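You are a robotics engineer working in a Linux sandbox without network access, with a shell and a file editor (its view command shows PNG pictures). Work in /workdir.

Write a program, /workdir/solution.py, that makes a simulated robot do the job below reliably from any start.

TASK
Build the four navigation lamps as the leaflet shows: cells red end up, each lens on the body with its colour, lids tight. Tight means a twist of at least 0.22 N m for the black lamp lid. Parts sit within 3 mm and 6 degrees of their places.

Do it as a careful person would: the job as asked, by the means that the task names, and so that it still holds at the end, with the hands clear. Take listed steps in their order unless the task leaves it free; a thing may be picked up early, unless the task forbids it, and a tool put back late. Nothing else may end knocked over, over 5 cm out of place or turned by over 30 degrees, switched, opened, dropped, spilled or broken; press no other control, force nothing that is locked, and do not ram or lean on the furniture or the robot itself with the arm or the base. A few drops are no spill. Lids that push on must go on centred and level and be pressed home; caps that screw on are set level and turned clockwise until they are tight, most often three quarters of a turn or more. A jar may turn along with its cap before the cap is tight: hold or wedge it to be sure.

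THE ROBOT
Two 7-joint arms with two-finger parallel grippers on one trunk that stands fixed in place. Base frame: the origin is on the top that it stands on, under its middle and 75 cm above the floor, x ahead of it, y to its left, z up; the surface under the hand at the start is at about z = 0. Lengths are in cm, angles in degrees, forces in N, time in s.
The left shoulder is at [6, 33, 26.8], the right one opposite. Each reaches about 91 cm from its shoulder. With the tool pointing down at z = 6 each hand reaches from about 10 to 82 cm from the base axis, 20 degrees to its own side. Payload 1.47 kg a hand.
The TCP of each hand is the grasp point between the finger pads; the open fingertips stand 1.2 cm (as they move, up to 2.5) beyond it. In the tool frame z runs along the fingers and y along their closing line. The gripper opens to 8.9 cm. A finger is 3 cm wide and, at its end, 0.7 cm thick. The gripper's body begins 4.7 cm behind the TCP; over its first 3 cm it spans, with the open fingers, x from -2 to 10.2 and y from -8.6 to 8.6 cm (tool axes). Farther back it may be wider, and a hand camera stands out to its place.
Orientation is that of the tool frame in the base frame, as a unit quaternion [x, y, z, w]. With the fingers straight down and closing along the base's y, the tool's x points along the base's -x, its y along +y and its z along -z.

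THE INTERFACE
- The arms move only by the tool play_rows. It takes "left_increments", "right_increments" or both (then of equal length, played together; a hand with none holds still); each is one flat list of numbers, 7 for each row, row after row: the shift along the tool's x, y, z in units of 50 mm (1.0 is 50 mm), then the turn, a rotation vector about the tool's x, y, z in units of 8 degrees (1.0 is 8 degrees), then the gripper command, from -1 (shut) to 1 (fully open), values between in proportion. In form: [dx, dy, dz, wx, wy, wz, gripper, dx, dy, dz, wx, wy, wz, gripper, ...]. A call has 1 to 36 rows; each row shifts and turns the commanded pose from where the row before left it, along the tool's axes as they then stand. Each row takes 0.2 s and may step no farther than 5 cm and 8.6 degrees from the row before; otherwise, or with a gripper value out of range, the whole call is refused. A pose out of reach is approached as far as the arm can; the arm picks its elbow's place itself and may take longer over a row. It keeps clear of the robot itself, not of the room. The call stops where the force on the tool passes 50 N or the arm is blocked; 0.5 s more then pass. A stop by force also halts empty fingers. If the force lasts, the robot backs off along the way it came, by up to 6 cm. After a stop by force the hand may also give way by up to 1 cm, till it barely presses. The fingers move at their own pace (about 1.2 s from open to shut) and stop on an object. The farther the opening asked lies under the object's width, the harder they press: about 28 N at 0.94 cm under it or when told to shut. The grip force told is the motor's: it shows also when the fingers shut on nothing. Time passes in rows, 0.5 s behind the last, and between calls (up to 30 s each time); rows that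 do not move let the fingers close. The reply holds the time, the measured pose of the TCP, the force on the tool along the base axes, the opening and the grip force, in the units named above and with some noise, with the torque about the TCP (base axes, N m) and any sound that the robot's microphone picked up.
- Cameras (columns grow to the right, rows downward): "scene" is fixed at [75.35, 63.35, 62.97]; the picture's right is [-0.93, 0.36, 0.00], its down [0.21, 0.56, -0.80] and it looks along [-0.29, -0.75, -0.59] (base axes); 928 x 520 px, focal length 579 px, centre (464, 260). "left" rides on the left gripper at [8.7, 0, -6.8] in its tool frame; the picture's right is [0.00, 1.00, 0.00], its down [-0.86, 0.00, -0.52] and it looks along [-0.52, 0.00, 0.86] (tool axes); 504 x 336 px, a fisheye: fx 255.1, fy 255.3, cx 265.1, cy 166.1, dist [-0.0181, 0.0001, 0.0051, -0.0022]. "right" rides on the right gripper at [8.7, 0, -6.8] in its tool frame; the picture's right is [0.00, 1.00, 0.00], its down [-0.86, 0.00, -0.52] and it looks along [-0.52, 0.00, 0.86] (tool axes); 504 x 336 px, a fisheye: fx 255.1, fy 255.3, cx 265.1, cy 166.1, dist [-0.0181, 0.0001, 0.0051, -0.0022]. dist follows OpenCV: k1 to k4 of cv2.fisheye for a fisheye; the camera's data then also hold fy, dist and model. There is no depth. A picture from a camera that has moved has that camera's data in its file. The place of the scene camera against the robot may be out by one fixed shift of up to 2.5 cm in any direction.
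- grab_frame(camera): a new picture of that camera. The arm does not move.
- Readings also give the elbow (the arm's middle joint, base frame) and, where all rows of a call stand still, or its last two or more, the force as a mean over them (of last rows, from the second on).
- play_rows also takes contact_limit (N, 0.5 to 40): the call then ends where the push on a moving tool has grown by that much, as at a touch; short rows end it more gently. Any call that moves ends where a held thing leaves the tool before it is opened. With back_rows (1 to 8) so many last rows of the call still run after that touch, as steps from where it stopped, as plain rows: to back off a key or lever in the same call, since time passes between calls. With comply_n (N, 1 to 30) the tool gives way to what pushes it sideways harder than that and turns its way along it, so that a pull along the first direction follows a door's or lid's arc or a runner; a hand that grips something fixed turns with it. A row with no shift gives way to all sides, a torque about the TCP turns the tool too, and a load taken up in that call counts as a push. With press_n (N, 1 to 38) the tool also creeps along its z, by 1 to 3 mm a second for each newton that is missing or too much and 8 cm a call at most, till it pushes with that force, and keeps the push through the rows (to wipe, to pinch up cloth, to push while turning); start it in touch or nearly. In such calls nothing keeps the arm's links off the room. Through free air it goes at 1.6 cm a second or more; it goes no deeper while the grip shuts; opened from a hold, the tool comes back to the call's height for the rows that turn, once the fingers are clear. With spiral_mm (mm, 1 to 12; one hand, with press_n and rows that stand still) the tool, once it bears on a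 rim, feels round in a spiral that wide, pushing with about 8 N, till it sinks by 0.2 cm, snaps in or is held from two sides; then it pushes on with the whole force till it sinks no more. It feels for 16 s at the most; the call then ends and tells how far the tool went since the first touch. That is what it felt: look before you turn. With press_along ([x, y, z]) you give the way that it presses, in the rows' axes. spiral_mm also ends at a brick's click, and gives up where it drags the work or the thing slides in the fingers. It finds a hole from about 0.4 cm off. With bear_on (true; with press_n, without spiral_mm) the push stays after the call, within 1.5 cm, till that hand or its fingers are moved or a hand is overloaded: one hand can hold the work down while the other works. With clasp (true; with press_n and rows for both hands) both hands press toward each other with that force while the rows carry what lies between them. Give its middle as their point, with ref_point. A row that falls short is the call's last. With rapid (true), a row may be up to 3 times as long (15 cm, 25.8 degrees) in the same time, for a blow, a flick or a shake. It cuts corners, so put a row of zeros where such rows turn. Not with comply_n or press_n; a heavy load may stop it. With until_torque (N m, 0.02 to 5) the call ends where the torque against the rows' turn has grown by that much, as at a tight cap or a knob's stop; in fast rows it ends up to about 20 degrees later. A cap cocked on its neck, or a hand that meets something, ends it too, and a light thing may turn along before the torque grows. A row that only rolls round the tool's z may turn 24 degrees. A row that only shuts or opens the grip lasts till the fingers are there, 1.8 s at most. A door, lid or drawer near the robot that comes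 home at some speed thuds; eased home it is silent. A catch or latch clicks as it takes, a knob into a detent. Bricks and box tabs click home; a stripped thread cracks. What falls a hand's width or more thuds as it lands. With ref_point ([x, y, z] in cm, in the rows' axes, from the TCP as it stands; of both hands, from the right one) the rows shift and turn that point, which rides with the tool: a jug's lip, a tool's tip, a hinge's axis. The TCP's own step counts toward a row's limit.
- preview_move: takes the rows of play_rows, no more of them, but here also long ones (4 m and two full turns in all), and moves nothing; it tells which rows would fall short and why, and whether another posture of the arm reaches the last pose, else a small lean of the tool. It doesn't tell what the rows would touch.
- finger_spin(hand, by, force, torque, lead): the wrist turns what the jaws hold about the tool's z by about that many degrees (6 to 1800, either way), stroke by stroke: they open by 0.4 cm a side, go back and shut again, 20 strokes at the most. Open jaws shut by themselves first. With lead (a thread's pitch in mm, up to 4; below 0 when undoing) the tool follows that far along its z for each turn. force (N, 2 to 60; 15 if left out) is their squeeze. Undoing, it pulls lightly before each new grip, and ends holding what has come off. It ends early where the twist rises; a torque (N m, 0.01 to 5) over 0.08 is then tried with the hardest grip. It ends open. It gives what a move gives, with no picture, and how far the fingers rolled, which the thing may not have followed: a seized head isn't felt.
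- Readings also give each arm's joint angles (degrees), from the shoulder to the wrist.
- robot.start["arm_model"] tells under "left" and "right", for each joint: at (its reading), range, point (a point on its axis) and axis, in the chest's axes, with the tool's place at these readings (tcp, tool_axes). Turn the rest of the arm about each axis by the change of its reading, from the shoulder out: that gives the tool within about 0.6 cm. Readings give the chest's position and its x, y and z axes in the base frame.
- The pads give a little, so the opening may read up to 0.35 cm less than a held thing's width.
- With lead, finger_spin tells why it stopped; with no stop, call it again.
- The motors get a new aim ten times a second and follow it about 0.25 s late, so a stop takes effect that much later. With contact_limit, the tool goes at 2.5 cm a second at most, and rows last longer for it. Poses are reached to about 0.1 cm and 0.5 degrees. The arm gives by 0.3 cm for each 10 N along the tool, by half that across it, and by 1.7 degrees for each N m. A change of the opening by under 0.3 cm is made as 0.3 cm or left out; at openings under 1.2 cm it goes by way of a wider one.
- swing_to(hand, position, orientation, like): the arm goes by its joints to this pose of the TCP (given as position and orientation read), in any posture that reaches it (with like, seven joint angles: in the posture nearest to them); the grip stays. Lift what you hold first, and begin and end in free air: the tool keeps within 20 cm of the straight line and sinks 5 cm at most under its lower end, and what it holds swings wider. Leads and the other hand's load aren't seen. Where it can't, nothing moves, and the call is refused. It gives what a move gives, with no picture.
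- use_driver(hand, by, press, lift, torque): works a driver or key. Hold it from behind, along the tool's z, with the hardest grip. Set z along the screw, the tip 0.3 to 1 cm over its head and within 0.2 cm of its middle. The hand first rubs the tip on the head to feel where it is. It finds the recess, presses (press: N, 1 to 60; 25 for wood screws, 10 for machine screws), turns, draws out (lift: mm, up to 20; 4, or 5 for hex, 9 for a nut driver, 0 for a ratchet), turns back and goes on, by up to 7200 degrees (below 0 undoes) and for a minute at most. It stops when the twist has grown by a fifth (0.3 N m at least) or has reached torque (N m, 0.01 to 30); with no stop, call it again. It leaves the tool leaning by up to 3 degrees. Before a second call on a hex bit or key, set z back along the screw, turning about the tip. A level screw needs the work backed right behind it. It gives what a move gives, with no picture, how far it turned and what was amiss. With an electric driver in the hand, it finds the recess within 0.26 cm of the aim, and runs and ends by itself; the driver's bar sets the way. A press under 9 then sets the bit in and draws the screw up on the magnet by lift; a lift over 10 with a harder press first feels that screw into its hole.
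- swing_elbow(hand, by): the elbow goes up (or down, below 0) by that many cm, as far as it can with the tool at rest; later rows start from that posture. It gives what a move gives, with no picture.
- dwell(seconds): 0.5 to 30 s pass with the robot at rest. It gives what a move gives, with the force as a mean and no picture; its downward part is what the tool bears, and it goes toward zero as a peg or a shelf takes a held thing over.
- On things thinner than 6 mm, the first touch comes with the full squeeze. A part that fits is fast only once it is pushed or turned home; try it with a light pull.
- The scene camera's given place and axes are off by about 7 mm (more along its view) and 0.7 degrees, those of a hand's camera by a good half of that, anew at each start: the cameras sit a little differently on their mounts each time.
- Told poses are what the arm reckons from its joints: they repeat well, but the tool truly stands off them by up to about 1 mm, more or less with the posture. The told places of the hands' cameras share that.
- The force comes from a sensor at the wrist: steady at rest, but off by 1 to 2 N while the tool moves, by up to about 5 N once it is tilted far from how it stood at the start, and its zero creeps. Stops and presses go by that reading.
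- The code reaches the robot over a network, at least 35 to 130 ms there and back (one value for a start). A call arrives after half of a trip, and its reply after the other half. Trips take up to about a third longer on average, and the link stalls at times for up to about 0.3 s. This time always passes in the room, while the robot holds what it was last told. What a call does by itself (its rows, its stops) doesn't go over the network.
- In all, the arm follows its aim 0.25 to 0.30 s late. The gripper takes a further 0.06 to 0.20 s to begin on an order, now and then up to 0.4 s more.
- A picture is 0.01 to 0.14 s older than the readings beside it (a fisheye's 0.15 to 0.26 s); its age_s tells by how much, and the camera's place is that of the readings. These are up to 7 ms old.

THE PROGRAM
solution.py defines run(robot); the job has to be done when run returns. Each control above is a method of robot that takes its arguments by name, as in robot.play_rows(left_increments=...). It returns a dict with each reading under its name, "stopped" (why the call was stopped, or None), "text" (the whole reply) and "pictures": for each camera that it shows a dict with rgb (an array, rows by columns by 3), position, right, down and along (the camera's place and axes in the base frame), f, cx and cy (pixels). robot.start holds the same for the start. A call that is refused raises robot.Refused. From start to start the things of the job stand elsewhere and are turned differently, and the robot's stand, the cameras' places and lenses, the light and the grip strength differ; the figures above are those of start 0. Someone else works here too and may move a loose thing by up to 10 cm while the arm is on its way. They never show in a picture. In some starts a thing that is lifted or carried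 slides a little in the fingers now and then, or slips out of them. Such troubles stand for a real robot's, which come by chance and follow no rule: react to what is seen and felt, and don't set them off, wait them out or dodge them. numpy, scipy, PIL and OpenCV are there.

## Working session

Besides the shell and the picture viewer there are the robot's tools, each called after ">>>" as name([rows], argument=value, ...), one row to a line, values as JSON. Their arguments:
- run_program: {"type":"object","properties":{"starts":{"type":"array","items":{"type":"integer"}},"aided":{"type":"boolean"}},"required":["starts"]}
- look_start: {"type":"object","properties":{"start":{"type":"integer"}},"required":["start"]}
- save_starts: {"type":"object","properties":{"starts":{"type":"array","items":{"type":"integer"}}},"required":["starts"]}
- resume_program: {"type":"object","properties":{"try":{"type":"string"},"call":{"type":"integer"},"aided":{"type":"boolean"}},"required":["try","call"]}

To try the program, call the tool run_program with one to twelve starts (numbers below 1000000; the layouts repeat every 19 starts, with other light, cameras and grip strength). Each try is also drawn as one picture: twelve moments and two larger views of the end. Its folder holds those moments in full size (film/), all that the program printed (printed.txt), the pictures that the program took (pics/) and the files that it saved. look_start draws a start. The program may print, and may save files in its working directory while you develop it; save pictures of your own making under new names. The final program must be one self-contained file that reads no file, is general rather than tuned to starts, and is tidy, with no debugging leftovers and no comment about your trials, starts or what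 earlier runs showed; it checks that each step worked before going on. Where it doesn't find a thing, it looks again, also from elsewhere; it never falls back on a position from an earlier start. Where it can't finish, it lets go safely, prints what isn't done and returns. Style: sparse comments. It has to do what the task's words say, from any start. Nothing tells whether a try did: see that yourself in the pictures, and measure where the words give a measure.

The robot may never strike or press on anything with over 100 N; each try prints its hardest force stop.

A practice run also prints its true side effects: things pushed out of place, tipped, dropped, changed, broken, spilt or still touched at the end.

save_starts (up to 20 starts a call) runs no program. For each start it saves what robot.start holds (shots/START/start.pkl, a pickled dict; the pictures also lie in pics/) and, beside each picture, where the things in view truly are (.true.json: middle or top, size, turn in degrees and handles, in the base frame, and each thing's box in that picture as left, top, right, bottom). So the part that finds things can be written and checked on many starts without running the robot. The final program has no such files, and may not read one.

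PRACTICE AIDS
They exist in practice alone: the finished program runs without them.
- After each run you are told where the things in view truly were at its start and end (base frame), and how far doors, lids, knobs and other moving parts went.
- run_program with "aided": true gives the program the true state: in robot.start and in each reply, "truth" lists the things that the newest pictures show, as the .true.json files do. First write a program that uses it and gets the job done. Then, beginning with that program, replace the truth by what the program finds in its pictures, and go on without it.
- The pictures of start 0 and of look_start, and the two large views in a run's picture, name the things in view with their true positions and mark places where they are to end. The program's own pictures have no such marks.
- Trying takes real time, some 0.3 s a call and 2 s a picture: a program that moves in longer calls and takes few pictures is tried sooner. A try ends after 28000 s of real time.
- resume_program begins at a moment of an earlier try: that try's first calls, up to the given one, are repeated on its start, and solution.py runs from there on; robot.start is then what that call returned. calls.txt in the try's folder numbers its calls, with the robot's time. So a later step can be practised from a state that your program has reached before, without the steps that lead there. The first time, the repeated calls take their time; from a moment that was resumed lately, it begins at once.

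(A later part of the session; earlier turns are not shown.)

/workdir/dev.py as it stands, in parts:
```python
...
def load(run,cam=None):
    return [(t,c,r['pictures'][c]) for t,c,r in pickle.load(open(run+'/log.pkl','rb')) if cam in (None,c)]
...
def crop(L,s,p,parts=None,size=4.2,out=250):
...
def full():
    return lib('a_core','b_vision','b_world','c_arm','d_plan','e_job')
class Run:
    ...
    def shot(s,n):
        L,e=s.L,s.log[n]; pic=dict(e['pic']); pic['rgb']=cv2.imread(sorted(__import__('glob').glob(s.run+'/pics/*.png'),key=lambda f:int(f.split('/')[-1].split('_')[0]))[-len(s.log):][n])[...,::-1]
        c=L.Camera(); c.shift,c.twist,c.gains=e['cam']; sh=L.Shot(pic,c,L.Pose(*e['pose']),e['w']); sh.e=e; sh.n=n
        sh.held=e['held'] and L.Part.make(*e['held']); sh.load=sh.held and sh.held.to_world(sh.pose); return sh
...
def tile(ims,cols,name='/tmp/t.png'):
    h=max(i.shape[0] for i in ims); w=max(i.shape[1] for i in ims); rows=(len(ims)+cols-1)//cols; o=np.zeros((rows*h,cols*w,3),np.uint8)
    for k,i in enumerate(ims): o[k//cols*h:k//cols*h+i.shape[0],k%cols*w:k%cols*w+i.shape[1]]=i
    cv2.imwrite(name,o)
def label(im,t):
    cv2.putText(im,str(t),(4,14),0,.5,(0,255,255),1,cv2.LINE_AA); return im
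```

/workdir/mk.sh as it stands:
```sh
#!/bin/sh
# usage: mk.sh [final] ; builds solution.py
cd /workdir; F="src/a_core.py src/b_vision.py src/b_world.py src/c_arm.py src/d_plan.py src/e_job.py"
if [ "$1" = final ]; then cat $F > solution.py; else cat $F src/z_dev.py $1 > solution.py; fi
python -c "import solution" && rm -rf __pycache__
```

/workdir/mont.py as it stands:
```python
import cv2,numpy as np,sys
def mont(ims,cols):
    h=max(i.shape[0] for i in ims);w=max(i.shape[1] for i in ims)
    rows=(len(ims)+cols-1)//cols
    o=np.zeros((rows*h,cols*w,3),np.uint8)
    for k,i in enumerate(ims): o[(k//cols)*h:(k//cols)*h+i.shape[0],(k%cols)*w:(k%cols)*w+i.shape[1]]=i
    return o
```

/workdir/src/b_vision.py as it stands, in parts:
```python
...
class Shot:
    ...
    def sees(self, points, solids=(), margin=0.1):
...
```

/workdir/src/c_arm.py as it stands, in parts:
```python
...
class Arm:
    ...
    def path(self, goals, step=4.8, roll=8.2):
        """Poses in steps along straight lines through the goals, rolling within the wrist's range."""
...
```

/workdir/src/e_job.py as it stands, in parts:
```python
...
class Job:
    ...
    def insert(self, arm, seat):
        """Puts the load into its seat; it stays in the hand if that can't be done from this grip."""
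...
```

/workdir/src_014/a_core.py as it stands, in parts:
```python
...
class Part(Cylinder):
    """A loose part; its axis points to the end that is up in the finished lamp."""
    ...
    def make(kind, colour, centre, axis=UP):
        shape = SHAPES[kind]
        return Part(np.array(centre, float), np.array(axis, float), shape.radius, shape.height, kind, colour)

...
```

```bash
cd /workdir && cat src/e_job.py
```

```text
# ---------------------------------------------------------------- the job

# Viewpoints of the left hand (x, y, z, yaw, pitch); the right hand takes their mirror images.
SURVEY = ((38, 40, 26, 180, 0), (34, 32, 26, 110, 10), (54, 42, 25, -100, 10), (64, 32, 23, 180, 10),
          (58, 20, 25, 90, 10), (44, 18, 25, 60, 0), (50, 6, 24, 170, 0))
LID_TORQUE = 0.36
# How far above its seat a part may be let go: cells and rings slide the rest, lids are screwed down.
LET_GO_ABOVE = {"cell": 1.6, "ring": 1.6, "lens": 0.22, "lid": 0.8}
# Offsets along the tool's x and y at which a part that bears on a rim is tried again.
NUDGES = ([0 * UP] * 2 + [0.14 * heading(way) for way in (0, 180, 60, 240, 120, 300)]
          + [0.28 * heading(way) for way in (0, 180, 45, 225, 135, 315, 90, 270)])


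class GiveUp(Exception):
    pass


class Job:
    def __init__(self, robot):
        self.robot = robot
        self.arms = [Arm(robot, "right"), Arm(robot, "left")]
        self.bench = Bench([arm.shoulder for arm in self.arms])
        self.rack = self.bench.rack

    # ---- getting about

    def use(self, arm):
        """The arm at work is the first of the two; the other one waits at its own side."""
        if arm is not self.arms[0]:
            self.park(self.arms[0])
            self.arms.reverse()

    def park(self, arm):
        self.travel(arm, arm.facing((40, 40 * arm.sign, 26)), rest=0)

    def route(self, arm, goal):
        """Waypoints up, across and down that keep the hand and its load above all on the way."""
        relief, points = Relief(self.bench, self.bench.solids()), hand_points(round(max(arm.opening, arm.width), 1))
        if arm.held:
            points = np.concatenate([points, arm.held.rims()])
        start, end = cruising(arm.aim, arm.held), cruising(goal, arm.held)
        for _ in range(3):
            across = arm.path([start, end], 2.5)[len(arm.path([start], 2.5)) - 1:]
            lack = max(relief.depth(pose, points)[-1] for pose in across) + 0.5
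            if lack <= 0:
                break
            start, end = (at_height(p, max(p.at[2], min(start.at[2], end.at[2]) + lack + 1.0)) for p in (start, end))
        return [start] * (2 if start.at[2] > arm.aim.at[2] + 0.5 else 0) + [end] * (2 if end.at[2] > goal.at[2] + 0.5 else 0) + [goal]

    def travel(self, arm, goal, rest=2, then=()):
        postures = arm.postures(self.route(arm, goal) + list(then))
        if postures:
            sag = 1.5 if np.abs(postures[0] - arm.joints).max() < 45 else 5.5
            arm.go(at_height(arm.aim, max(arm.aim.at[2], cruising(at_height(arm.aim, 0), arm.held).at[2] + sag)))
            for joints in postures:
                arm.swing(joints)
        arm.go(*self.route(arm, goal), rest=rest)
        if arm.stopped and not arm.dropped:
            arm.go(shifted(arm.aim, 4.0 * UP))
            arm.read(self.robot.swing_elbow(hand=arm.side, by=20))
            arm.go(*self.route(arm, at_height(goal, max(goal.at[2], arm.aim.at[2]))), goal, rest=rest)

    def view(self, arm, pose):
        self.travel(arm, pose)
        return arm.look()

    # ---- finding things

    def sweep(self, arm, twist=0):
        self.use(arm)
        arm.opening = WIDE
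        return [self.view(arm, pointing_down((x, y * arm.sign, z), (yaw + twist) * arm.sign, pitch))
                for x, y, z, yaw, pitch in SURVEY]

    def calibrate(self, arm, shots):
        """Finds the rack, and on it the camera's colour cast and the error of its mount."""
        if self.rack.search(shots, known=self.rack.colours[0] is not None) < 0.4:
            return []
        close = [self.view(arm, arm.facing(self.rack.origin + z * UP, bearing * arm.sign, pitch))
                 for bearing, z, pitch in ((110, 15.5, 0), (35, 17, 20), (-35, 16, -15), (-110, 15.5, 0))]
        self.rack.balance(close)
        if self.rack.fit(close + shots[-1:], (8, 6, 4, 3, 2, 1.5, 1.5), calibrate=True) < 0.7:
            arm.camera.__init__()
            return []
        self.rack.read_colours(close)
        return close

    def survey(self):
        self.park(self.arms[1])
        shots = []
        for arm in list(self.arms):
            for twist in (0, 25, -10):
                wide = self.sweep(arm, twist)
                close = self.calibrate(arm, wide)
                if close:
                    break
            else:
                raise GiveUp("the rack was not found")
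            shots += wide + close
        self.bench.map_ground(shots)
        self.bench.spot_wanted(shots)
        self.bench.map_holder(shots)

    def look_round(self, arm, point):
        """Pictures of a place from three sides."""
        self.use(arm)
        arm.opening = WIDE
        span = GRID[self.bench.table][:, 1]
        point = np.array([np.clip(point[0], 34, 66), np.clip(point[1], span.min() + 14, span.max() - 14), 22.0])
        while arm.stretch(Pose(point, DOWN)) > 1 and np.linalg.norm(point - arm.shoulder) > 40:
            point -= unit(point - arm.shoulder) * (1, 1, 0)
        first = np.sign(arm.bearing(arm.aim)) or 1
        poses = [arm.facing(point, bearing * first) for bearing in (110, 0, -110)]
        return [self.view(arm, shifted(pose, 2.0 * pose.axes[:, 0])) for pose in poses]

    def search_near(self, arm, point):
        shots = self.look_round(arm, point)
        if np.linalg.norm((point - self.rack.origin)[:2]) < 16:
            self.find_rack(arm, shots)
        self.bench.forget_gone(shots)
        self.bench.spot_wanted(shots, np.linalg.norm(GRID[..., :2] - point[:2], axis=-1) < 24)

    def search_all(self, twist):
        shots = [shot for arm in list(self.arms) for shot in self.sweep(arm, twist)]
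        self.bench.forget_gone(shots)
        self.bench.spot_wanted(shots)

    def sight_rack(self, shots, reaches=(4, 2.5, 1.5, 1.5)):
        before = self.rack.origin, self.rack.yaw
        if self.rack.fit(shots, reaches) > 0.62:
            return True
        self.rack.origin, self.rack.yaw = before
        return False

    def find_rack(self, arm, shots):
        before = self.rack.origin, self.rack.yaw
        for attempt in range(3):
            if self.sight_rack(shots):
                return
            if self.rack.search(shots, known=True) > 0.3 and self.sight_rack(shots, (8, 6, 4, 3, 2, 1.5)):
                return
            self.rack.origin, self.rack.yaw = before
            shots = shots[-3:] + [self.view(arm, arm.facing(before[0] * (1, 1, 0) + (-4, 0, 24 + attempt), bearing))
                                  for bearing in (-90 + 20 * attempt, 20 * attempt, 90)]
        raise GiveUp("the rack was lost from sight")

    # ---- handling

    def refine(self, part, shots):
        """The part's pose from fresh pictures, or None if it isn't there."""
        solids = self.bench.solids(part)
        new, agree = fit_part(part, shots, solids, fine=(3.0, 2.0, 1.5, 1.5), shift=0.3, tilt=5.0)
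        if agree < 0.6 and len(shots) > 1:
            new, agree = locate(part, shots, solids)
        if agree < 0.45 or min(likeness(new, [shot], solids)[0] for shot in shots) < 0.25:
            return None
        if angle(new.axis, UP) < 6:
            new = fit_part(new.moved(new.centre, UP), shots, solids, fine=(1.5, 1.5), tilt=0.01)[0]
        part.centre, part.axis = new.centre, new.axis
        return part

    def take(self, grasp):
        """Looks at the part from two sides, then grips it and lifts it; tells whether it is in the hand."""
        arm, part, pose, arm.opening = grasp
        planned = replace(part)
        side = -np.sign(arm.bearing(pose) - arm.bearing(arm.aim)) or 1
        side *= 1 if abs(arm.bearing(pose) + 70 * side) < 125 else -1
        over = cruising(Pose(part.centre, DOWN)).at
        aside = arm.facing(over, arm.bearing(pose) + 70 * side)
        if arm.stretch(aside) > 3.5:
            aside = cruising(Pose(pose.at, turn(pose.axes[:, 2], -50 * side) @ pose.axes))
        shots = [self.view(arm, aside)]
        gone = self.bench.forget_gone(shots)
        if gone:
            self.search_near(arm, gone[0].centre)
            return False
        back = shifted(pose, (frame_of(part)[1][2] + 4.0 - pose.at[2] + 2.5) * UP)
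        shots.append(self.view(arm, back))
        if not self.refine(part, shots):
            self.lose(arm, part)
            return False
        if np.linalg.norm(part.centre - planned.centre) > 0.6 or angle(part.axis, planned.axis) > 9:
            return False
        tilt = tipping(planned.axis, part.axis)
        pose = Pose(part.centre + tilt @ (pose.at - planned.centre), tilt @ pose.axes)
        arm.go(shifted(pose, (part.shape.bite + 1.3) * UP))
        arm.go(pose, step=0.5, rest=2, contact_limit=4)
        bumps = sum(np.linalg.norm((bump.centre - part.centre)[:2]) < 5 for bump in self.bench.bumps)
        if arm.stopped and arm.pose.at[2] > pose.at[2] + min(0.15 + 0.05 * bumps, 0.45):
            self.mark_obstacle(arm, part)
            arm.go(back)
            return False
        shots.append(arm.look())
        before = part.centre
        if not self.refine(part, shots) or np.linalg.norm(part.centre - before) > 0.35:
            arm.go(back)
            self.lose(arm, part)
            return False
        arm.grip(0.0)
        if abs(arm.width - 2 * part.radius) > 0.3:
            arm.grip(grasp.opening)
            arm.go(back)
            self.lose(arm, part)
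            return False
        held = part.to_tool(arm.pose)
        arm.held = held.moved(held.centre * (1, 0, 1), held.axis * (1, 0, 1))
        self.bench.parts.remove(part)
        arm.taken_at = arm.pose
        arm.go(shifted(arm.aim, 2.5 * UP), step=1.5)
        return self.still_held(arm)

    def mark_obstacle(self, arm, part):
        """Something under a finger stopped the hand: later grasps keep away from there."""
        for side in (-1, 1):
            tip = arm.pose.at + arm.pose.axes @ (0, side * (arm.width / 2 + 0.4), fingertip(arm.width))
            self.bench.bumps.append(column(tip, 0.3, 0.0, tip[2]))

    def lose(self, arm, part):
        self.bench.parts.remove(part)
        self.search_near(arm, part.centre)

    def still_held(self, arm):
        if arm.width > 2 * arm.held.radius - 0.5 and not arm.dropped:
            return True
        where, arm.held = arm.pose.at, None
        arm.opening = 0.0
        arm.go(cruising(arm.aim))
        self.search_near(arm, where)
        return False

    def check_hold(self, arm, shot):
        """Measures how the load sits in the fingers; tells whether it has slid or swung there."""
        was, shot.load = shot.load, None
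        now = shot.load = fit_load(was, shot, self.bench.solids())
        arm.held = now.to_tool(arm.pose)
        return np.linalg.norm(now.foot - was.foot) > 0.25 or angle(now.axis, was.axis) > 3

    def let_go(self, arm):
        arm.grip(2 * arm.held.radius + 1.3)
        part, arm.held = arm.held.to_world(arm.pose), None
        arm.go(shifted(arm.aim, 4.0 * UP), step=2.5, rest=2)
        return part

    def set_down(self, arm, seat):
        """Puts the load on a free spot, or else back where it was, from where it can be taken anew."""
        places = itertools.islice(resting_places(self.bench, arm, self.arms, seat), 0, 60, 3)
        pose = next((p for p in places if arm.reaches(cruising(arm.aim, arm.held), cruising(p, arm.held), p)), arm.taken_at)
        foot, yaw = arm.held.to_world(pose), swing_and_yaw(pose.axes)[1]
        foot = foot.centre - foot.drop * UP
        self.travel(arm, shifted(pose, 2.5 * UP))
        if not self.still_held(arm):
            return
        if self.check_hold(arm, arm.look()):
            pose = holding(arm.held, foot, yaw)
            arm.go(shifted(pose, 2.0 * UP))
        arm.go(shifted(pose, -0.5 * UP), step=0.25, contact_limit=2.5)
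        if self.still_held(arm):
            self.bench.parts.append(self.let_go(arm))

    def line_up(self, arm, seat):
        """Brings the load over its seat and measures both; gives the hand's yaw, or None if this grip won't do."""
        for attempt in range(5):
            for yaw in itertools.islice(seatings(self.bench, arm, seat), 3):
                pose = holding(arm.held, seat_point(self.rack, seat), yaw)
                if arm.reaches(cruising(arm.aim, arm.held), cruising(pose, arm.held), pose):
                    break
            else:
                return None
            strokes = [arm.facing(pose.at, -150)] if seat[0] == "lid" else []
            self.travel(arm, cruising(pose, arm.held), then=[pose] + strokes)
            if not self.still_held(arm):
                return None
            shot, spot = arm.look(), seat_point(self.rack, seat)
            slid = self.check_hold(arm, shot)
            if not self.sight_rack([shot]):
                self.find_rack(arm, [shot])
            elif np.linalg.norm(seat_point(self.rack, seat) - spot) < 1.0 and (not slid or attempt > 1):
                return self.rack.yaw + 180 * round((yaw - self.rack.yaw) / 180) if seat[0] == "cell" else yaw
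        return None

    def push_home(self, arm, pose):
        """Lowers the load gently to that pose, or till it touches."""
        above = shifted(pose, (arm.held.shape.entry - arm.held.shape.seat + 0.5) * UP)
        if arm.pose.at[2] < above.at[2]:
            arm.go(at_height(arm.aim, above.at[2]), step=1.0)
        arm.go(at_height(above, arm.aim.at[2]), above, step=0.5, rest=2, contact_limit=5)
        if not arm.stopped:
            miss = (above.at - arm.pose.at) * (1, 1, 0)
            miss *= np.linalg.norm(miss) > 0.04
            arm.go(shifted(above, miss - 0.2 * UP), shifted(pose, miss - 0.2 * UP), step=0.35, contact_limit=5)

    def work_in(self, arm, seat, yaw):
        """Gets the load into its seat, trying next to the aim while it bears on a rim; tells whether it went in."""
        def is_in():
            return arm.held.to_world(arm.pose).foot[2] < seat_point(self.rack, seat)[2] + LET_GO_ABOVE[seat[0]]

        for nudge in NUDGES:
            pose = holding(arm.held, seat_point(self.rack, seat), yaw)
            self.push_home(arm, shifted(pose, turn(UP, yaw) @ nudge))
            if not self.still_held(arm):
                return False
            if not is_in():
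                shot = arm.look()
                self.check_hold(arm, shot)
                self.sight_rack([shot])
            if is_in():
                return True
        arm.go(cruising(arm.aim, arm.held), step=2.0)
        return False

    def screw(self, arm, seat):
        """Turns the lid down in long strokes, then tightens it; tells whether it came tight on its thread."""
        free, turned = 2 * arm.held.radius + 1.0, 0.0
        for stroke in range(3):
            start = arm.bearing(arm.pose)
            arm.play([arm.row(spin=(0, 0, 24))] * int((start + 150) / 24), press_n=2.5, until_torque=0.3)
            turned += start - arm.bearing(arm.pose)
            last = arm.stopped or stroke == 2
            arm.grip(free)
            rise = arm.held.height / 2 + arm.held.centre[2] + max(0.3 - turned / 3600, 0)
            arm.go(Pose(seat_point(self.rack, seat) + rise * UP, tipping(arm.aim.axes[:, 2], -UP) @ arm.aim.axes))
            arm.roll((70 if last else 140) - arm.bearing(arm.pose))
            if last:
                break
            arm.grip(0.0)
        for _ in range(2):
            arm.read(self.robot.finger_spin(hand=arm.side, by=max(1400 - turned, 400), force=30, torque=LID_TORQUE, lead=1.0))
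            turned += arm.reply["fingers rolled"]
            tight = "torque asked" in (arm.stopped or "")
            if tight:
                break
        if tight and turned > 540:
            return True
        arm.read(self.robot.finger_spin(hand=arm.side, by=-min(turned, 1200) - 200, force=30, lead=-1.0))
        return False

    def confirm(self, arm, seat, part):
        """Checks in pictures that the part sits in its seat; otherwise it counts as loose again."""
        shots, reaches = [arm.look()], (3.0, 2.0, 1.5)
        coarse, fine, least = (reaches, (), 0.3) if part.kind == "cell" else ((), reaches, 0.6)
        for bearing in (70, -70, None):
            self.sight_rack(shots)
            want, solids = self.rack.seated(seat, part.colour), self.rack.around(seat)
            got, agree = fit_part(want, shots, solids, coarse, fine, (0.05, 0.05, 0.2), 2.0)
            if bearing is None and agree < least:
                rises = np.arange(0, part.shape.entry - part.shape.seat + 0.5, 0.8)
                got, agree = max((locate(want.moved(want.centre + rise * UP), shots, solids) for rise in rises),
                                 key=lambda fit: fit[1])
            if agree >= least and np.linalg.norm(got.centre - want.centre) < 0.25 and angle(got.axis, UP) < 4:
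                self.rack.filled[seat] = part.colour
                return
            if bearing:
                shots.append(self.view(arm, arm.facing(cruising(Pose(want.centre, DOWN)).at, bearing)))
        if agree > 0.45:
            self.bench.parts.append(got)
        else:
            self.search_near(arm, want.centre)

    def insert(self, arm, seat):
        """Puts the load into its seat; it stays in the hand if that can't be done from this grip."""
        yaw = self.line_up(arm, seat)
        if yaw is None or not self.work_in(arm, seat, yaw):
            return
        if seat[0] == "lid" and not self.screw(arm, seat):
            self.bench.parts.append(self.let_go(arm))
        else:
            self.confirm(arm, seat, self.let_go(arm))

    def fill(self, seat):
        kind, lamp, _ = seat
        colour = self.rack.colours[lamp] if kind == "lens" else None
        searches = 0
        for _ in range(14):
            parts = [part for part in self.bench.parts if part.kind == kind and colour in (None, part.colour)]
            parts = [part for part in parts if np.linalg.norm((part.centre - self.rack.spot(*seat[1:]))[:2]) < 0.8] or parts
            if not parts:
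                if searches == 2:
                    return
                self.search_all(20 * searches)
                searches += 1
                continue
            for _, grasp in itertools.islice(grasps(self.bench, self.arms, parts, seat), 12):
                self.use(grasp.arm)
                if grasp.arm.reaches(cruising(grasp.arm.aim), cruising(grasp.pose), grasp.pose):
                    break
            else:
                return
            arm = grasp.arm
            if self.take(grasp):
                self.insert(arm, seat)
                if arm.held:
                    self.set_down(arm, seat)
            if seat in self.rack.filled:
                return

    def seats(self, kind):
        """The seats for a kind of part, those farthest from these parts first."""
        places = [part.centre for part in self.bench.parts if part.kind == kind] or [self.rack.origin]
        arm = min(self.arms, key=lambda a: np.linalg.norm(a.shoulder - np.mean(places, 0)))
        seats = [(kind, lamp, side) for lamp in range(4) for side in ((-1, 1) if kind == "cell" else (0,))]
        return sorted(seats, key=lambda seat: -np.linalg.norm(self.rack.spot(*seat[1:]) - arm.shoulder))

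    def build(self):
        self.survey()
        for kind in SHAPES:
            for seat in self.seats(kind):
                self.fill(seat)
                if seat not in self.rack.filled:
                    raise GiveUp(f"a {kind} could not be fitted")

    def wind_up(self):
        arm = self.arms[0]
        if arm.held:
            self.set_down(arm, self.seats(arm.held.kind)[0])
        self.park(arm)

    def undone(self):
        missing = {kind: sum(seat not in self.rack.filled for seat in self.seats(kind)) for kind in SHAPES}
        return ", ".join(f"{count} x {kind}" for kind, count in missing.items() if count)


def run(robot):
    job = Job(robot)
    for stage in (job.build, job.wind_up):
        try:
            stage()
        except (GiveUp, robot.Refused) as reason:
            print("Stopped:", reason)
    print(f"Not fitted: {job.undone()}" if job.undone() else "All four lamps are built.")
```

```bash
cd /workdir && cat src/z_dev.py src/x_drop.py dev.py sub.py ev.py nl.py
```

```text
import pickle, time, traceback
LOG, NOTES = [], []
def note(*a):
    NOTES.append(' '.join(np.array2string(x, precision=2, suppress_small=True) if isinstance(x, np.ndarray) else ('%.2f' % x if isinstance(x, (float, np.floating)) else str(x)) for x in a))
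def brief(x):
    if isinstance(x, Part): return '%s%s/%s' % (x.name, np.round(x.centre, 2).tolist(), np.round(x.axis, 3).tolist())
    if isinstance(x, Arm): return x.side
    if isinstance(x, Pose): return 'P%s y%.0f l%.0f' % (np.round(x.at, 2).tolist(), swing_and_yaw(x.axes)[1], angle(x.axes[:, 2], -UP))
    if isinstance(x, Shot): return 'shot%d' % x.n
    if isinstance(x, (list, tuple)): return '(' + ' '.join(brief(y) for y in x) + ')'
    if isinstance(x, (float, np.floating)): return '%.2f' % x
    if isinstance(x, np.ndarray): return str(np.round(x, 2).tolist())
    return str(x)
FITS = []; CALLS = [0]; DEPTH = [0]; PHASE = ['']
def traced(cls, name):
    f = getattr(cls, name)
    def g(self, *a, **k):
        note(' ' * DEPTH[0] + '>' + name, brief(a)); DEPTH[0] += 1; old = PHASE[0]; PHASE[0] = name
        try: r = f(self, *a, **k)
        finally: DEPTH[0] -= 1; PHASE[0] = old
        if r is not None: note(' ' * DEPTH[0] + '<' + name, brief(r))
        if name in ('confirm', 'check_hold') and FITS:
            b = max(FITS, key=lambda f: f[1]); note(' ' * DEPTH[0] + ' fits', name, brief(FITS[0]), 'best', brief(b), 'n', len(FITS), 'held', brief(a[0].held), 'filled', len(self.rack.filled)); FITS.clear()
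        if name in ('survey', 'search_near', 'search_all'): note('parts', brief(self.bench.parts), 'wanted', self.bench.wanted())
        return r
    setattr(cls, name, g)
for n in 'survey search_near search_all find_rack refine take mark_obstacle lose check_hold set_down line_up work_in push_home insert screw confirm fill'.split():
    if hasattr(Job, n): traced(Job, n)
_fit = fit_part
def fit_part(part, shots, *a, **k):
    r = _fit(part, shots, *a, **k)
    if PHASE[0] == 'refine': note(' ' * DEPTH[0] + 'fit', brief(r[0]), r[1])
    if PHASE[0] in ('check_hold', 'confirm'): FITS.append(r)
    return r
_rfit = Rack.fit
def rfit(self, *a, **k):
    r = _rfit(self, *a, **k); note(' ' * DEPTH[0] + 'rack', self.origin, self.yaw, r); return r
Rack.fit = rfit
_read = Arm.read
def read(self, reply, aim=None):
    r = _read(self, reply, aim)
    note(' ' * DEPTH[0] + '#%d' % CALLS[0], self.side[0], 't%.0f' % reply['time_s'], brief(self.pose), 'err', None if aim is None else self.pose.at - aim.at, 'w', self.width, 'F', self.force, 'J', [int(j) for j in self.joints], self.stopped or '',
         [l for l in reply['text'].split('\n') if l and not l.startswith(('left', 'right', 'chest', 'time', 'stopped', 'truth'))] or '')
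    return r
Arm.read = read
_look = Arm.look
def look(self):
    s = _look(self); s.n = len(LOG); c = self.camera; job = JOB[0]
    pic = dict(rgb=s.raw.astype(np.uint8), position=s.told, right=s.told_axes[:, 0], down=s.told_axes[:, 1], along=s.told_axes[:, 2], f=s.focal[0], fy=s.focal[1], cx=s.middle[0], cy=s.middle[1], dist=s.dist[:4][::-1])
    pic['rgb'] = CALLS[0]
    tup = lambda p: p and (p.kind, p.colour, p.centre.copy(), p.axis.copy())
    LOG.append(dict(side=self.side, tag=PHASE[0], pic=pic, pose=tuple(self.pose), w=self.width, truth=TRUTH[0], cam=(c.shift, c.twist, c.gains), held=tup(self.held),
                    rack=(job.rack.origin, job.rack.yaw, list(job.rack.colours), dict(job.rack.filled)), parts=[tup(p) for p in job.bench.parts]))
    note(' ' * DEPTH[0] + '#%d' % CALLS[0], 'shot%d' % s.n)
    return s
Arm.look = look
JOB, TRUTH = [None], [None]
_init = Job.__init__
def init(self, robot): JOB[0] = self; _init(self, robot)
Job.__init__ = init
class Counting:
    def __init__(s, r): s.r = r; s.start = r.start; s.Refused = r.Refused
    def __getattr__(s, n):
        f = getattr(s.r, n)
        def g(**k):
            CALLS[0] += 1
            try: r = f(**k)
            except s.Refused as e: note('REFUSED', n, e); raise
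            if n == 'swing_to': note('SWING', np.array(k['like']))
            if n == 'grab_frame': TRUTH[0] = r.get('truth')
            if n == 'preview_move' and 'every row is in reach' not in r: note('preview', r['text'][:200])
            return r
        return g
_run = run
def run(robot):
    try: _run(Counting(robot))
    except Exception: traceback.print_exc(); note(traceback.format_exc())
    open('notes.txt', 'w').write('\n'.join(NOTES) + '\n'); pickle.dump(LOG, open('log.pkl', 'wb')); np.save('ground.npy', JOB[0].bench.ground)
    T = '\n'.join(NOTES)
    print('filled', len(JOB[0].rack.filled), {n: T.count('>' + n) for n in 'take search_near search_all find_rack mark_obstacle set_down push_home'.split()}, 'slid', T.count('<check_hold True'), 'left', T.count('left the tool'), 'swings', T.count('SWING'), 'cpu %.0f' % time.process_time())

import random
_lineup = Job.line_up
DROP = dict(rng=None, left=0)
def line_up(self, arm, seat):
    if DROP['rng'] is None:
        DROP['rng'] = rng = random.Random(int(self.robot.start['pictures']['left']['rgb'].astype(int).sum()))
        DROP['at'] = set(rng.sample(range(0, 8), 1) + rng.sample(range(8, 12), 1) + rng.sample(range(12, 16), 1) + rng.sample(range(16, 20), 1))
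    rng = DROP['rng']
    yaw = next(seatings(self.bench, arm, seat), None)
    if len(self.rack.filled) in DROP['at'] and yaw is not None:
        DROP['at'].discard(len(self.rack.filled))
        goal = cruising(holding(arm.held, seat_point(self.rack, seat), yaw), arm.held)
        poses = arm.path(self.route(arm, goal))
        dist = np.array([np.linalg.norm((p.at - goal.at)[:2]) for p in poses])
        k = max(int(np.argmax(dist <= rng.uniform(0, 20))) - 2, 2)
        rows = arm.rows(poses[:k + 1]); arm.opening = 2 * arm.held.radius + 1.0
        rows += arm.rows((poses + poses[-1:] * 4)[k:k + 4])
        arm.play(rows[-36:]); arm.grip(0.0)
        note('>DROPPED', arm.held.kind, brief(arm.pose), 'seat', seat_point(self.rack, seat))
        self.still_held(arm)
        return None
    return _lineup(self, arm, seat)
Job.line_up = line_up
import numpy as np, cv2, pickle
from scipy.spatial.transform import Rotation as Rot
from mont import mont
class V:
    def __init__(s,pic,cal=np.zeros(6)):
        s.rgb=pic['rgb']; s.p0=np.array(pic['position'],float)
        R=np.c_[pic['right'],pic['down'],pic['along']]; u,_,vt=np.linalg.svd(R); s.R0=u@vt
        s.f=np.array([pic['f'],pic.get('fy',pic['f'])]); s.c=np.array([pic['cx'],pic['cy']]); s.k=pic.get('dist'); s.set(cal)
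    def set(s,cal):
        s.p=s.p0+s.R0@cal[:3]; s.R=s.R0@Rot.from_rotvec(cal[3:6]).as_matrix()
    def proj(s,P):
        q=(P-s.p)@s.R
        if s.k is None: return q[...,:2]/q[...,2:]*s.f+s.c
        r=np.hypot(q[...,0],q[...,1])+1e-12; t=np.arctan2(r,q[...,2]); t2=t*t; k=s.k
        d=t*(1+t2*(k[0]+t2*(k[1]+t2*(k[2]+t2*k[3]))))
        return q[...,:2]*(d/r)[...,None]*s.f+s.c
    def ortho(s,x0,x1,y0,y1,z,res=20):
        X,Y=np.meshgrid(np.arange(x0,x1,1/res),np.arange(y0,y1,1/res),indexing='ij')
        uv=s.proj(np.stack([X,Y,np.full_like(X,z)],-1)).astype(np.float32)
        return cv2.remap(s.rgb,uv[...,0],uv[...,1],cv2.INTER_CUBIC)
def load(run,cam=None):
    return [(t,c,r['pictures'][c]) for t,c,r in pickle.load(open(run+'/log.pkl','rb')) if cam in (None,c)]
from scipy.optimize import least_squares
from scipy.ndimage import gaussian_filter1d
def samp(img,uv):
    sh=uv.shape[:-1]; uv=uv.reshape(-1,1,2).astype(np.float32)
    from scipy.ndimage import map_coordinates
    return map_coordinates(img,[uv[:,0,1],uv[:,0,0]],order=1,mode='nearest').reshape(sh)
def edge(v,img,P,T,O,reach,sign):
    uv=v.proj(P); t=v.proj(P+.01*T)-uv; n=np.c_[t[:,1],-t[:,0]]; n/=np.linalg.norm(n,axis=1)[:,None]+1e-12
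    n*=np.sign(((v.proj(P+.01*O)-uv)*n).sum(1))[:,None]
    s=np.arange(-reach-2,reach+2.01,.25)
    pr=samp(img,uv[:,None]+s[None,:,None]*n[:,None]); g=gaussian_filter1d(pr,2.5,axis=1,order=1)*4
    g=np.abs(g) if sign==0 else g*sign
    k=8+np.argmax(g[:,8:-8],1); i=np.arange(len(k))
    a,b,c=g[i,k-1],g[i,k],g[i,k+1]; ok=(b>a)&(b>c)
    d=s[k]+.25*np.clip(.5*(a-c)/(a-2*b+c-1e-9),-1,1)
    ok&=(uv[:,0]>30)&(uv[:,0]<498)&(uv[:,1]>4)&(uv[:,1]<210)
    return uv+d[:,None]*n,n,b*ok
def circ(c,r,n=24):
    a=np.arange(n)*2*np.pi/n; o=np.c_[np.cos(a),np.sin(a),0*a]
    return c+r*o,np.c_[-o[:,1],o[:,0],0*a],o
def lib(*files):
    import types,sys
    m=types.ModuleType('L'); sys.modules['L']=m
    exec(compile(''.join(open('src/'+f+'.py').read() for f in files),'lib','exec'),m.__dict__); return m
def shots_from(L,run,cam,camera,tags=None,w=8.9):
    Rc=np.c_[[0,1,0],[-.8562,0,-.5168],[-.5168,0,.8562]]; o=[]
    for t,c,p in load(run,cam):
        if tags is None or t in tags:
            v=V(p); R=v.R0@Rc.T; s=L.Shot(p,camera,(v.p0-R@[8.65,0,-6.75],R),w); s.tag=t; o.append(s)
    return o
def survey(L,run):
    log=pickle.load(open(run+'/log.pkl','rb')); cams={'left':L.Camera(),'right':L.Camera()}; out={'left':[],'right':[]}
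    for e in log:
        s=L.Shot(e['pic'],cams[e['side']],e['pose'],e['w']); s.tag=e['tag']; s.truth=e.get('truth'); out[e['side']].append(s)
    return out
def draw(L,s,parts=(),scale=1,col=(0,255,255)):
    im=cv2.resize(np.ascontiguousarray(s.raw[...,::-1]).astype(np.uint8),None,fx=scale,fy=scale,interpolation=cv2.INTER_CUBIC)
    for p in parts:
        ln=L.outline(p,s.eye)
        for u,v in (s.project(ln[0])+.5)*scale-.5:
            if 0<=u<im.shape[1] and 0<=v<im.shape[0]: im[int(round(v))%im.shape[0],int(round(u))%im.shape[1]]=col
    return im
def calibrated(L,run):
    S=survey(L,run); racks={}
    for side,sh in S.items():
        r=L.Rack(); r.search([s for s in sh if s.tag=='survey']); R=[s for s in sh if s.tag=='rack']
        r.balance(R); r.fit(R+[sh[5]],(8,6,4,3,2,1.5,1.5),True); r.read_colours(R); racks[side]=r
    return S,racks
def crop(L,s,p,parts=None,size=4.2,out=250):
    c=s.project(p.centre); h=size*s.focal[0]/np.linalg.norm(p.centre-s.eye); k=out/(2*h)
    M=np.array([[k,0,out/2-k*c[0]],[0,k,out/2-k*c[1]]])
    im=cv2.warpAffine(np.ascontiguousarray(s.raw[...,::-1]).astype(np.uint8),M,(out,out),flags=cv2.INTER_CUBIC)
    im=(255*(im/255.)**.75).astype(np.uint8)
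    for q in ([p] if parts is None else parts):
        for u in s.project(L.outline(q,s.eye)[0]):
            u=M@np.r_[u,1]; cv2.circle(im,(int(u[0]*8),int(u[1]*8)),6,(255,0,255) if q.colour!='red' else (0,255,0),-1,cv2.LINE_AA,3)
    return im
def cached(L,run):
    S=survey(L,run); c=pickle.load(open(run+'/cal.pkl','rb')); racks={}
    for k in S:
        C=S[k][0].camera; r=racks[k]=L.Rack(); C.shift,C.twist,C.gains,r.origin,r.yaw,r.colours=c[k]
    return S,racks
def full():
    return lib('a_core','b_vision','b_world','c_arm','d_plan','e_job')
class Run:
    def __init__(s,L,run):
        s.L,s.run=L,run if '/' in run else 'runs/'+run; s.log=pickle.load(open(s.run+'/log.pkl','rb'))
    def shot(s,n):
        L,e=s.L,s.log[n]; pic=dict(e['pic']); pic['rgb']=cv2.imread(sorted(__import__('glob').glob(s.run+'/pics/*.png'),key=lambda f:int(f.split('/')[-1].split('_')[0]))[-len(s.log):][n])[...,::-1]
        c=L.Camera(); c.shift,c.twist,c.gains=e['cam']; sh=L.Shot(pic,c,L.Pose(*e['pose']),e['w']); sh.e=e; sh.n=n
        sh.held=e['held'] and L.Part.make(*e['held']); sh.load=sh.held and sh.held.to_world(sh.pose); return sh
    def bench(s,n):
        L,e=s.L,s.log[n]; b=L.Bench([]); r=b.rack; r.origin,r.yaw,r.colours,r.filled=e['rack']; r.filled=dict(r.filled)
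        b.parts=[L.Part.make(*p) for p in e['parts']]; b.ground=np.load(s.run+'/ground.npy'); return b
    def img(s,n):
        return np.ascontiguousarray(s.shot(n).raw[...,::-1]).astype(np.uint8)
def tile(ims,cols,name='/tmp/t.png'):
    h=max(i.shape[0] for i in ims); w=max(i.shape[1] for i in ims); rows=(len(ims)+cols-1)//cols; o=np.zeros((rows*h,cols*w,3),np.uint8)
    for k,i in enumerate(ims): o[k//cols*h:k//cols*h+i.shape[0],k%cols*w:k%cols*w+i.shape[1]]=i
    cv2.imwrite(name,o)
def label(im,t):
    cv2.putText(im,str(t),(4,14),0,.5,(0,255,255),1,cv2.LINE_AA); return im
def sub(f,a,b):
    f='src/'+f+'.py'; s=open(f).read(); assert s.count(a)==1,(f,s.count(a),a); open(f,'w').write(s.replace(a,b))
import sys,re
for run in sys.argv[1:]:
    L=open('runs/%s/notes.txt'%run).read().split('\n'); fill=''; pushes=0; out=[]; hard=''
    for i,l in enumerate(L):
        t=l.strip()
        if t.startswith('>fill'): fill=t[7:-1]; pushes=0
        tag=None
        if t.startswith('<check_hold True'): tag='SLID '+re.sub(r'.*?\] (\d\.\d\d)\) best .*\] (\d\.\d\d)\) n \d+ (held.*) filled.*',r'\1>\2 \3',L[i+1].strip())
        elif t.startswith('>push_home'):
            pushes+=1
            if pushes>1: tag='push%d'%pushes
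        elif re.match(r'>(DROPPED|search_near|search_all|find_rack|mark_obs|set_down|lose)',t): tag=t[:90]
        elif t.startswith(('REFUSED','preview','Traceback','<take False','<screw False','<work_in False')): tag=t[:90]
        elif 'left the tool' in t or 'thud' in t or 'blocked' in t or 'crack' in t or 'passed' in t: tag=t[:50]+' .. '+t[t.find(']',t.find('J ['))+1:][:110]
        m=re.search(r'hardest[^\']*',t)
        if m and m.group(0)!=hard: hard=m.group(0); tag=(tag or t[:50])+' '+hard
        if tag: out.append('%4d %-12s %s'%(i+1,fill,tag))
    print('==',run); print('\n'.join(out))
import sys,re
run,a,b=sys.argv[1],int(sys.argv[2]),int(sys.argv[3]); w=int(sys.argv[4]) if len(sys.argv)>4 else 170
for i,l in enumerate(open('runs/%s/notes.txt'%run).read().split('\n')[a-1:b]):
    l=re.sub(r' J \[[^\]]*\]','',l); l=re.sub(r'stopped in row (\d+) \(\w+ hand\): ',r'STOP\1 ',l); l=re.sub(r'; the commanded pose is now the measured one','',l); l=re.sub(r' +',' ',l)
    print(a+i,l[:w])
```

```bash
cd /workdir && cp -r src src_021 && ./mk.sh final && cat > flip_t.py <<'E'
import sys,glob,pickle
from dev import *
L=full()
for run in sorted(glob.glob('runs/02[01]_start*')):
    log=pickle.load(open(run+'/log.pkl','rb')); seen={}
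    for n,e in enumerate(log):
        for t in e['truth'] or []:
            if t.get('tilt',0)>60:
                seen.setdefault((t['name'],tuple(np.round(t.get('middle',t.get('top')),0)),round(t['tilt'],-1)),[]).append(n)
    for k,v in seen.items(): print(run[5:],k,v[0],v[-1],len(v))
E
python flip_t.py 2>&1 | head -60; python - <<'E'
import pickle
log=pickle.load(open('/workdir/runs/021_start25/log.pkl','rb'))
for t in log[5]['truth'][:16]: print(t)
E
```

```text
AttributeError: 'NoneType' object has no attribute 'rint'

The above exception was the direct cause of the following exception:

Traceback (most recent call last):
  File "/workdir/flip_t.py", line 9, in <module>
    seen.setdefault((t['name'],tuple(np.round(t.get('middle',t.get('top')),0)),round(t['tilt'],-1)),[]).append(n)
                                     ~~~~~~~~^^^^^^^^^^^^^^^^^^^^^^^^^^^^^^^^
TypeError: loop of ufunc does not support argument 0 of type NoneType which has no callable rint method
{'name': 'lamp rack', 'centre': [56.5, 3.2, 5.5], 'size': [23.0, 21.0, 11.0], 'yaw': 92.0, 'tilt': 0, 'foot_top_z': [0.0, 11.0]}
{'name': 'blue cell', 'centre': [60.0, -31.5, 3.4], 'size': [1.4, 1.4, 5.0], 'yaw': 90.0, 'tilt': 0, 'foot_top_z': [0.9, 5.9]}
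{'name': 'blue cell', 'centre': [60.0, -26.5, 3.4], 'size': [1.4, 1.4, 5.0], 'yaw': 90.0, 'tilt': 0, 'foot_top_z': [0.9, 5.9]}
{'name': 'blue cell', 'centre': [69.4, -21.8, 2.5], 'size': [1.4, 1.4, 5.0], 'yaw': -153.0, 'tilt': 0, 'foot_top_z': [0.0, 5.0]}
{'name': 'blue cell', 'centre': [60.0, -16.5, 3.4], 'size': [1.4, 1.4, 5.0], 'yaw': 90.0, 'tilt': 0, 'foot_top_z': [0.9, 5.9]}
{'name': 'blue cell', 'centre': [55.0, -31.5, 3.4], 'size': [1.4, 1.4, 5.0], 'yaw': 90.0, 'tilt': 0, 'foot_top_z': [0.9, 5.9]}
{'name': 'blue cell', 'centre': [55.0, -26.5, 3.4], 'size': [1.4, 1.4, 5.0], 'yaw': 90.0, 'tilt': 0, 'foot_top_z': [0.9, 5.9]}
{'name': 'blue cell', 'centre': [55.0, -21.5, 3.4], 'size': [1.4, 1.4, 5.0], 'yaw': 90.0, 'tilt': 0, 'foot_top_z': [0.9, 5.9]}
{'name': 'blue cell', 'centre': [55.0, -16.5, 3.4], 'size': [1.4, 1.4, 5.0], 'yaw': 90.0, 'tilt': 0, 'foot_top_z': [0.9, 5.9]}
{'name': 'white led ring', 'centre': [49.2, -29.0, 1.6], 'size': [3.8, 3.8, 1.3], 'yaw': 90.0, 'tilt': 0, 'foot_top_z': [0.9, 2.2]}
{'name': 'white led ring', 'centre': [49.2, -19.0, 1.6], 'size': [3.8, 3.8, 1.3], 'yaw': 90.0, 'tilt': 0, 'foot_top_z': [0.9, 2.2]}
{'name': 'white led ring', 'centre': [34.1, -30.9, 0.7], 'size': [3.8, 3.8, 1.3], 'yaw': -3.0, 'tilt': 0, 'foot_top_z': [0.0, 1.3]}
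{'name': 'white led ring', 'centre': [40.2, -12.8, 1.6], 'size': [3.8, 3.8, 1.3], 'yaw': 85.0, 'tilt': 0, 'foot_top_z': [0.9, 2.2]}
{'name': 'yellow lens', 'centre': [51.5, 30.0, 3.2], 'size': [5.2, 5.2, 4.6], 'yaw': 90.0, 'tilt': 0, 'foot_top_z': [0.9, 5.5]}
{'name': 'white lens', 'centre': [43.0, 21.2, 3.2], 'size': [5.2, 5.2, 4.6], 'yaw': 90.0, 'tilt': 0, 'foot_top_z': [0.9, 5.5]}
{'name': 'red lens', 'centre': [43.0, 30.0, 3.2], 'size': [5.2, 5.2, 4.6], 'yaw': 90.0, 'tilt': 0, 'foot_top_z': [0.9, 5.5]}
```

```bash
cd /workdir && sed -i "s/t.get('middle',t.get('top'))/t['centre']/" flip_t.py && python flip_t.py 2>&1 | sed 's/np.float64//g' | head -60; ls runs/021_start25; cat runs/021_start25/printed.txt | tail -5
```

```text
020_start29 ('blue cell', ((69.0), (-16.0), (1.0)), 90) 0 67 68
020_start29 ('blue cell', ((54.0), (-36.0), (4.0)), 90) 68 68 1
020_start29 ('blue cell', ((54.0), (-36.0), (1.0)), 90) 69 71 3
020_start32 ('blue cell', ((64.0), (-30.0), (1.0)), 90) 0 60 61
020_start32 ('blue cell', ((36.0), (-12.0), (3.0)), 90) 61 61 1
020_start32 ('blue cell', ((36.0), (-12.0), (1.0)), 90) 62 64 3
020_start48 ('blue cell', ((69.0), (-16.0), (1.0)), 90) 0 64 65
020_start48 ('blue cell', ((54.0), (-36.0), (3.0)), 90) 65 65 1
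020_start48 ('blue cell', ((54.0), (-36.0), (1.0)), 90) 66 66 1
020_start48 ('blue cell', ((49.0), (-36.0), (1.0)), 90) 67 73 7
021_start25 ('blue cell', ((54.0), (-18.0), (3.0)), 90) 59 69 11
021_start25 ('white led ring', ((49.0), (-14.0), (2.0)), 180) 94 99 6
021_start25 ('white led ring', ((51.0), (-3.0), (13.0)), 180) 100 100 1
021_start25 ('white led ring', ((51.0), (-3.0), (8.0)), 180) 101 167 67
021_start25 ('yellow lens', ((52.0), (27.0), (3.0)), 180) 115 134 20
021_start25 ('yellow lens', ((51.0), (-3.0), (15.0)), 180) 135 135 1
021_start25 ('yellow lens', ((51.0), (-3.0), (8.0)), 180) 136 167 32
021_start28 ('white led ring', ((37.0), (-12.0), (1.0)), 180) 87 92 6
021_start28 ('white led ring', ((49.0), (-8.0), (13.0)), 180) 93 93 1
021_start28 ('white led ring', ((49.0), (-8.0), (8.0)), 180) 94 188 82
021_start28 ('white led ring', ((48.0), (-8.0), (8.0)), 180) 132 144 13
021_start30 ('blue cell', ((52.0), (-10.0), (2.0)), 120) 51 132 82
021_start35 ('blue cell', ((48.0), (-26.0), (1.0)), 90) 25 91 67
calls.txt
film
film.png
ground.npy
log.pkl
notes.txt
pics
printed.txt
solution.py
All four lamps are built.
filled 20 {'take': 26, 'search_near': 4, 'search_all': 1, 'find_rack': 4, 'mark_obstacle': 0, 'set_down': 2, 'push_home': 20} slid 0 left 0 swings 18 cpu 28
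```

```bash
cd /workdir && cat > /tmp/a.py <<'E'
import sys; sys.path.insert(0,'/workdir')
from dev import *
L=full(); R=Run(L,'021_start25')
ims=[]
def tr(n,name):
    return [t for t in R.log[n]['truth'] if t['name']==name]
for n in (118,120,131,132,133,134):
    s=R.shot(n)
    for nm in ('yellow lens','red lens'):
        for t in tr(n,nm):
            p=L.Part.make('lens',nm.split()[0],t['centre'])
            if s.sees(p.centre[None])[0]: ims.append(label(crop(L,s,p,[]),'%d %s %d'%(n,nm[0],t['tilt'])))
for n in (94,95,96,97,98,99):
    s=R.shot(n)
    for t in tr(n,'white led ring'):
        p=L.Part.make('ring','white',t['centre'])
        if t['tilt']>90 and s.sees(p.centre[None])[0]: ims.append(label(crop(L,s,p,[]),'%d ring %d'%(n,t['tilt'])))
tile(ims[:15],5)
E
python /tmp/a.py
```

```text
(no output)
```

View /tmp/t.png

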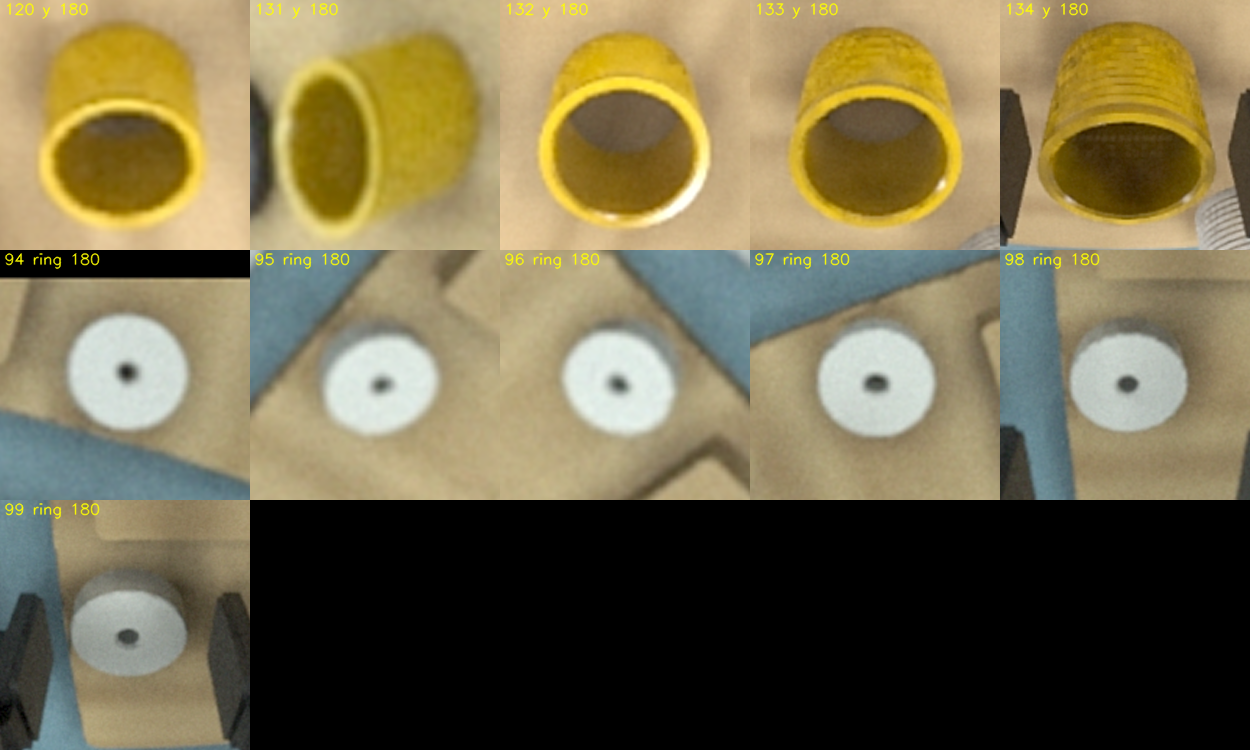

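```bash
cd /workdir && cat > /tmp/a.py <<'E'
import sys; sys.path.insert(0,'/workdir')
from dev import *
L=full()
ims=[]
for run in ('021_start25','020_start26'):
  R=Run(L,run)
  for kind in ('ring','lens','lid'):
    got=0
    for n,e in enumerate(R.log):
        if e['tag']=='take' and n+1<len(R.log) and R.log[n+1]['held'] and R.log[n+1]['held'][0]==kind:
            for m in (n-1,n) if got==0 else (n-1,):
                s=R.shot(m); P=[L.Part.make(*p) for p in R.log[n]['parts'] if p[0]==kind]
                p=min(P,key=lambda p:np.linalg.norm(p.centre-e['pose'][0]))
                ims.append(label(crop(L,s,p,[],size=3.6),'%d'%m))
            got+=1
            if got==2: break
tile(ims[:18],6)
E
python /tmp/a.py
```

```text
(no output)
```

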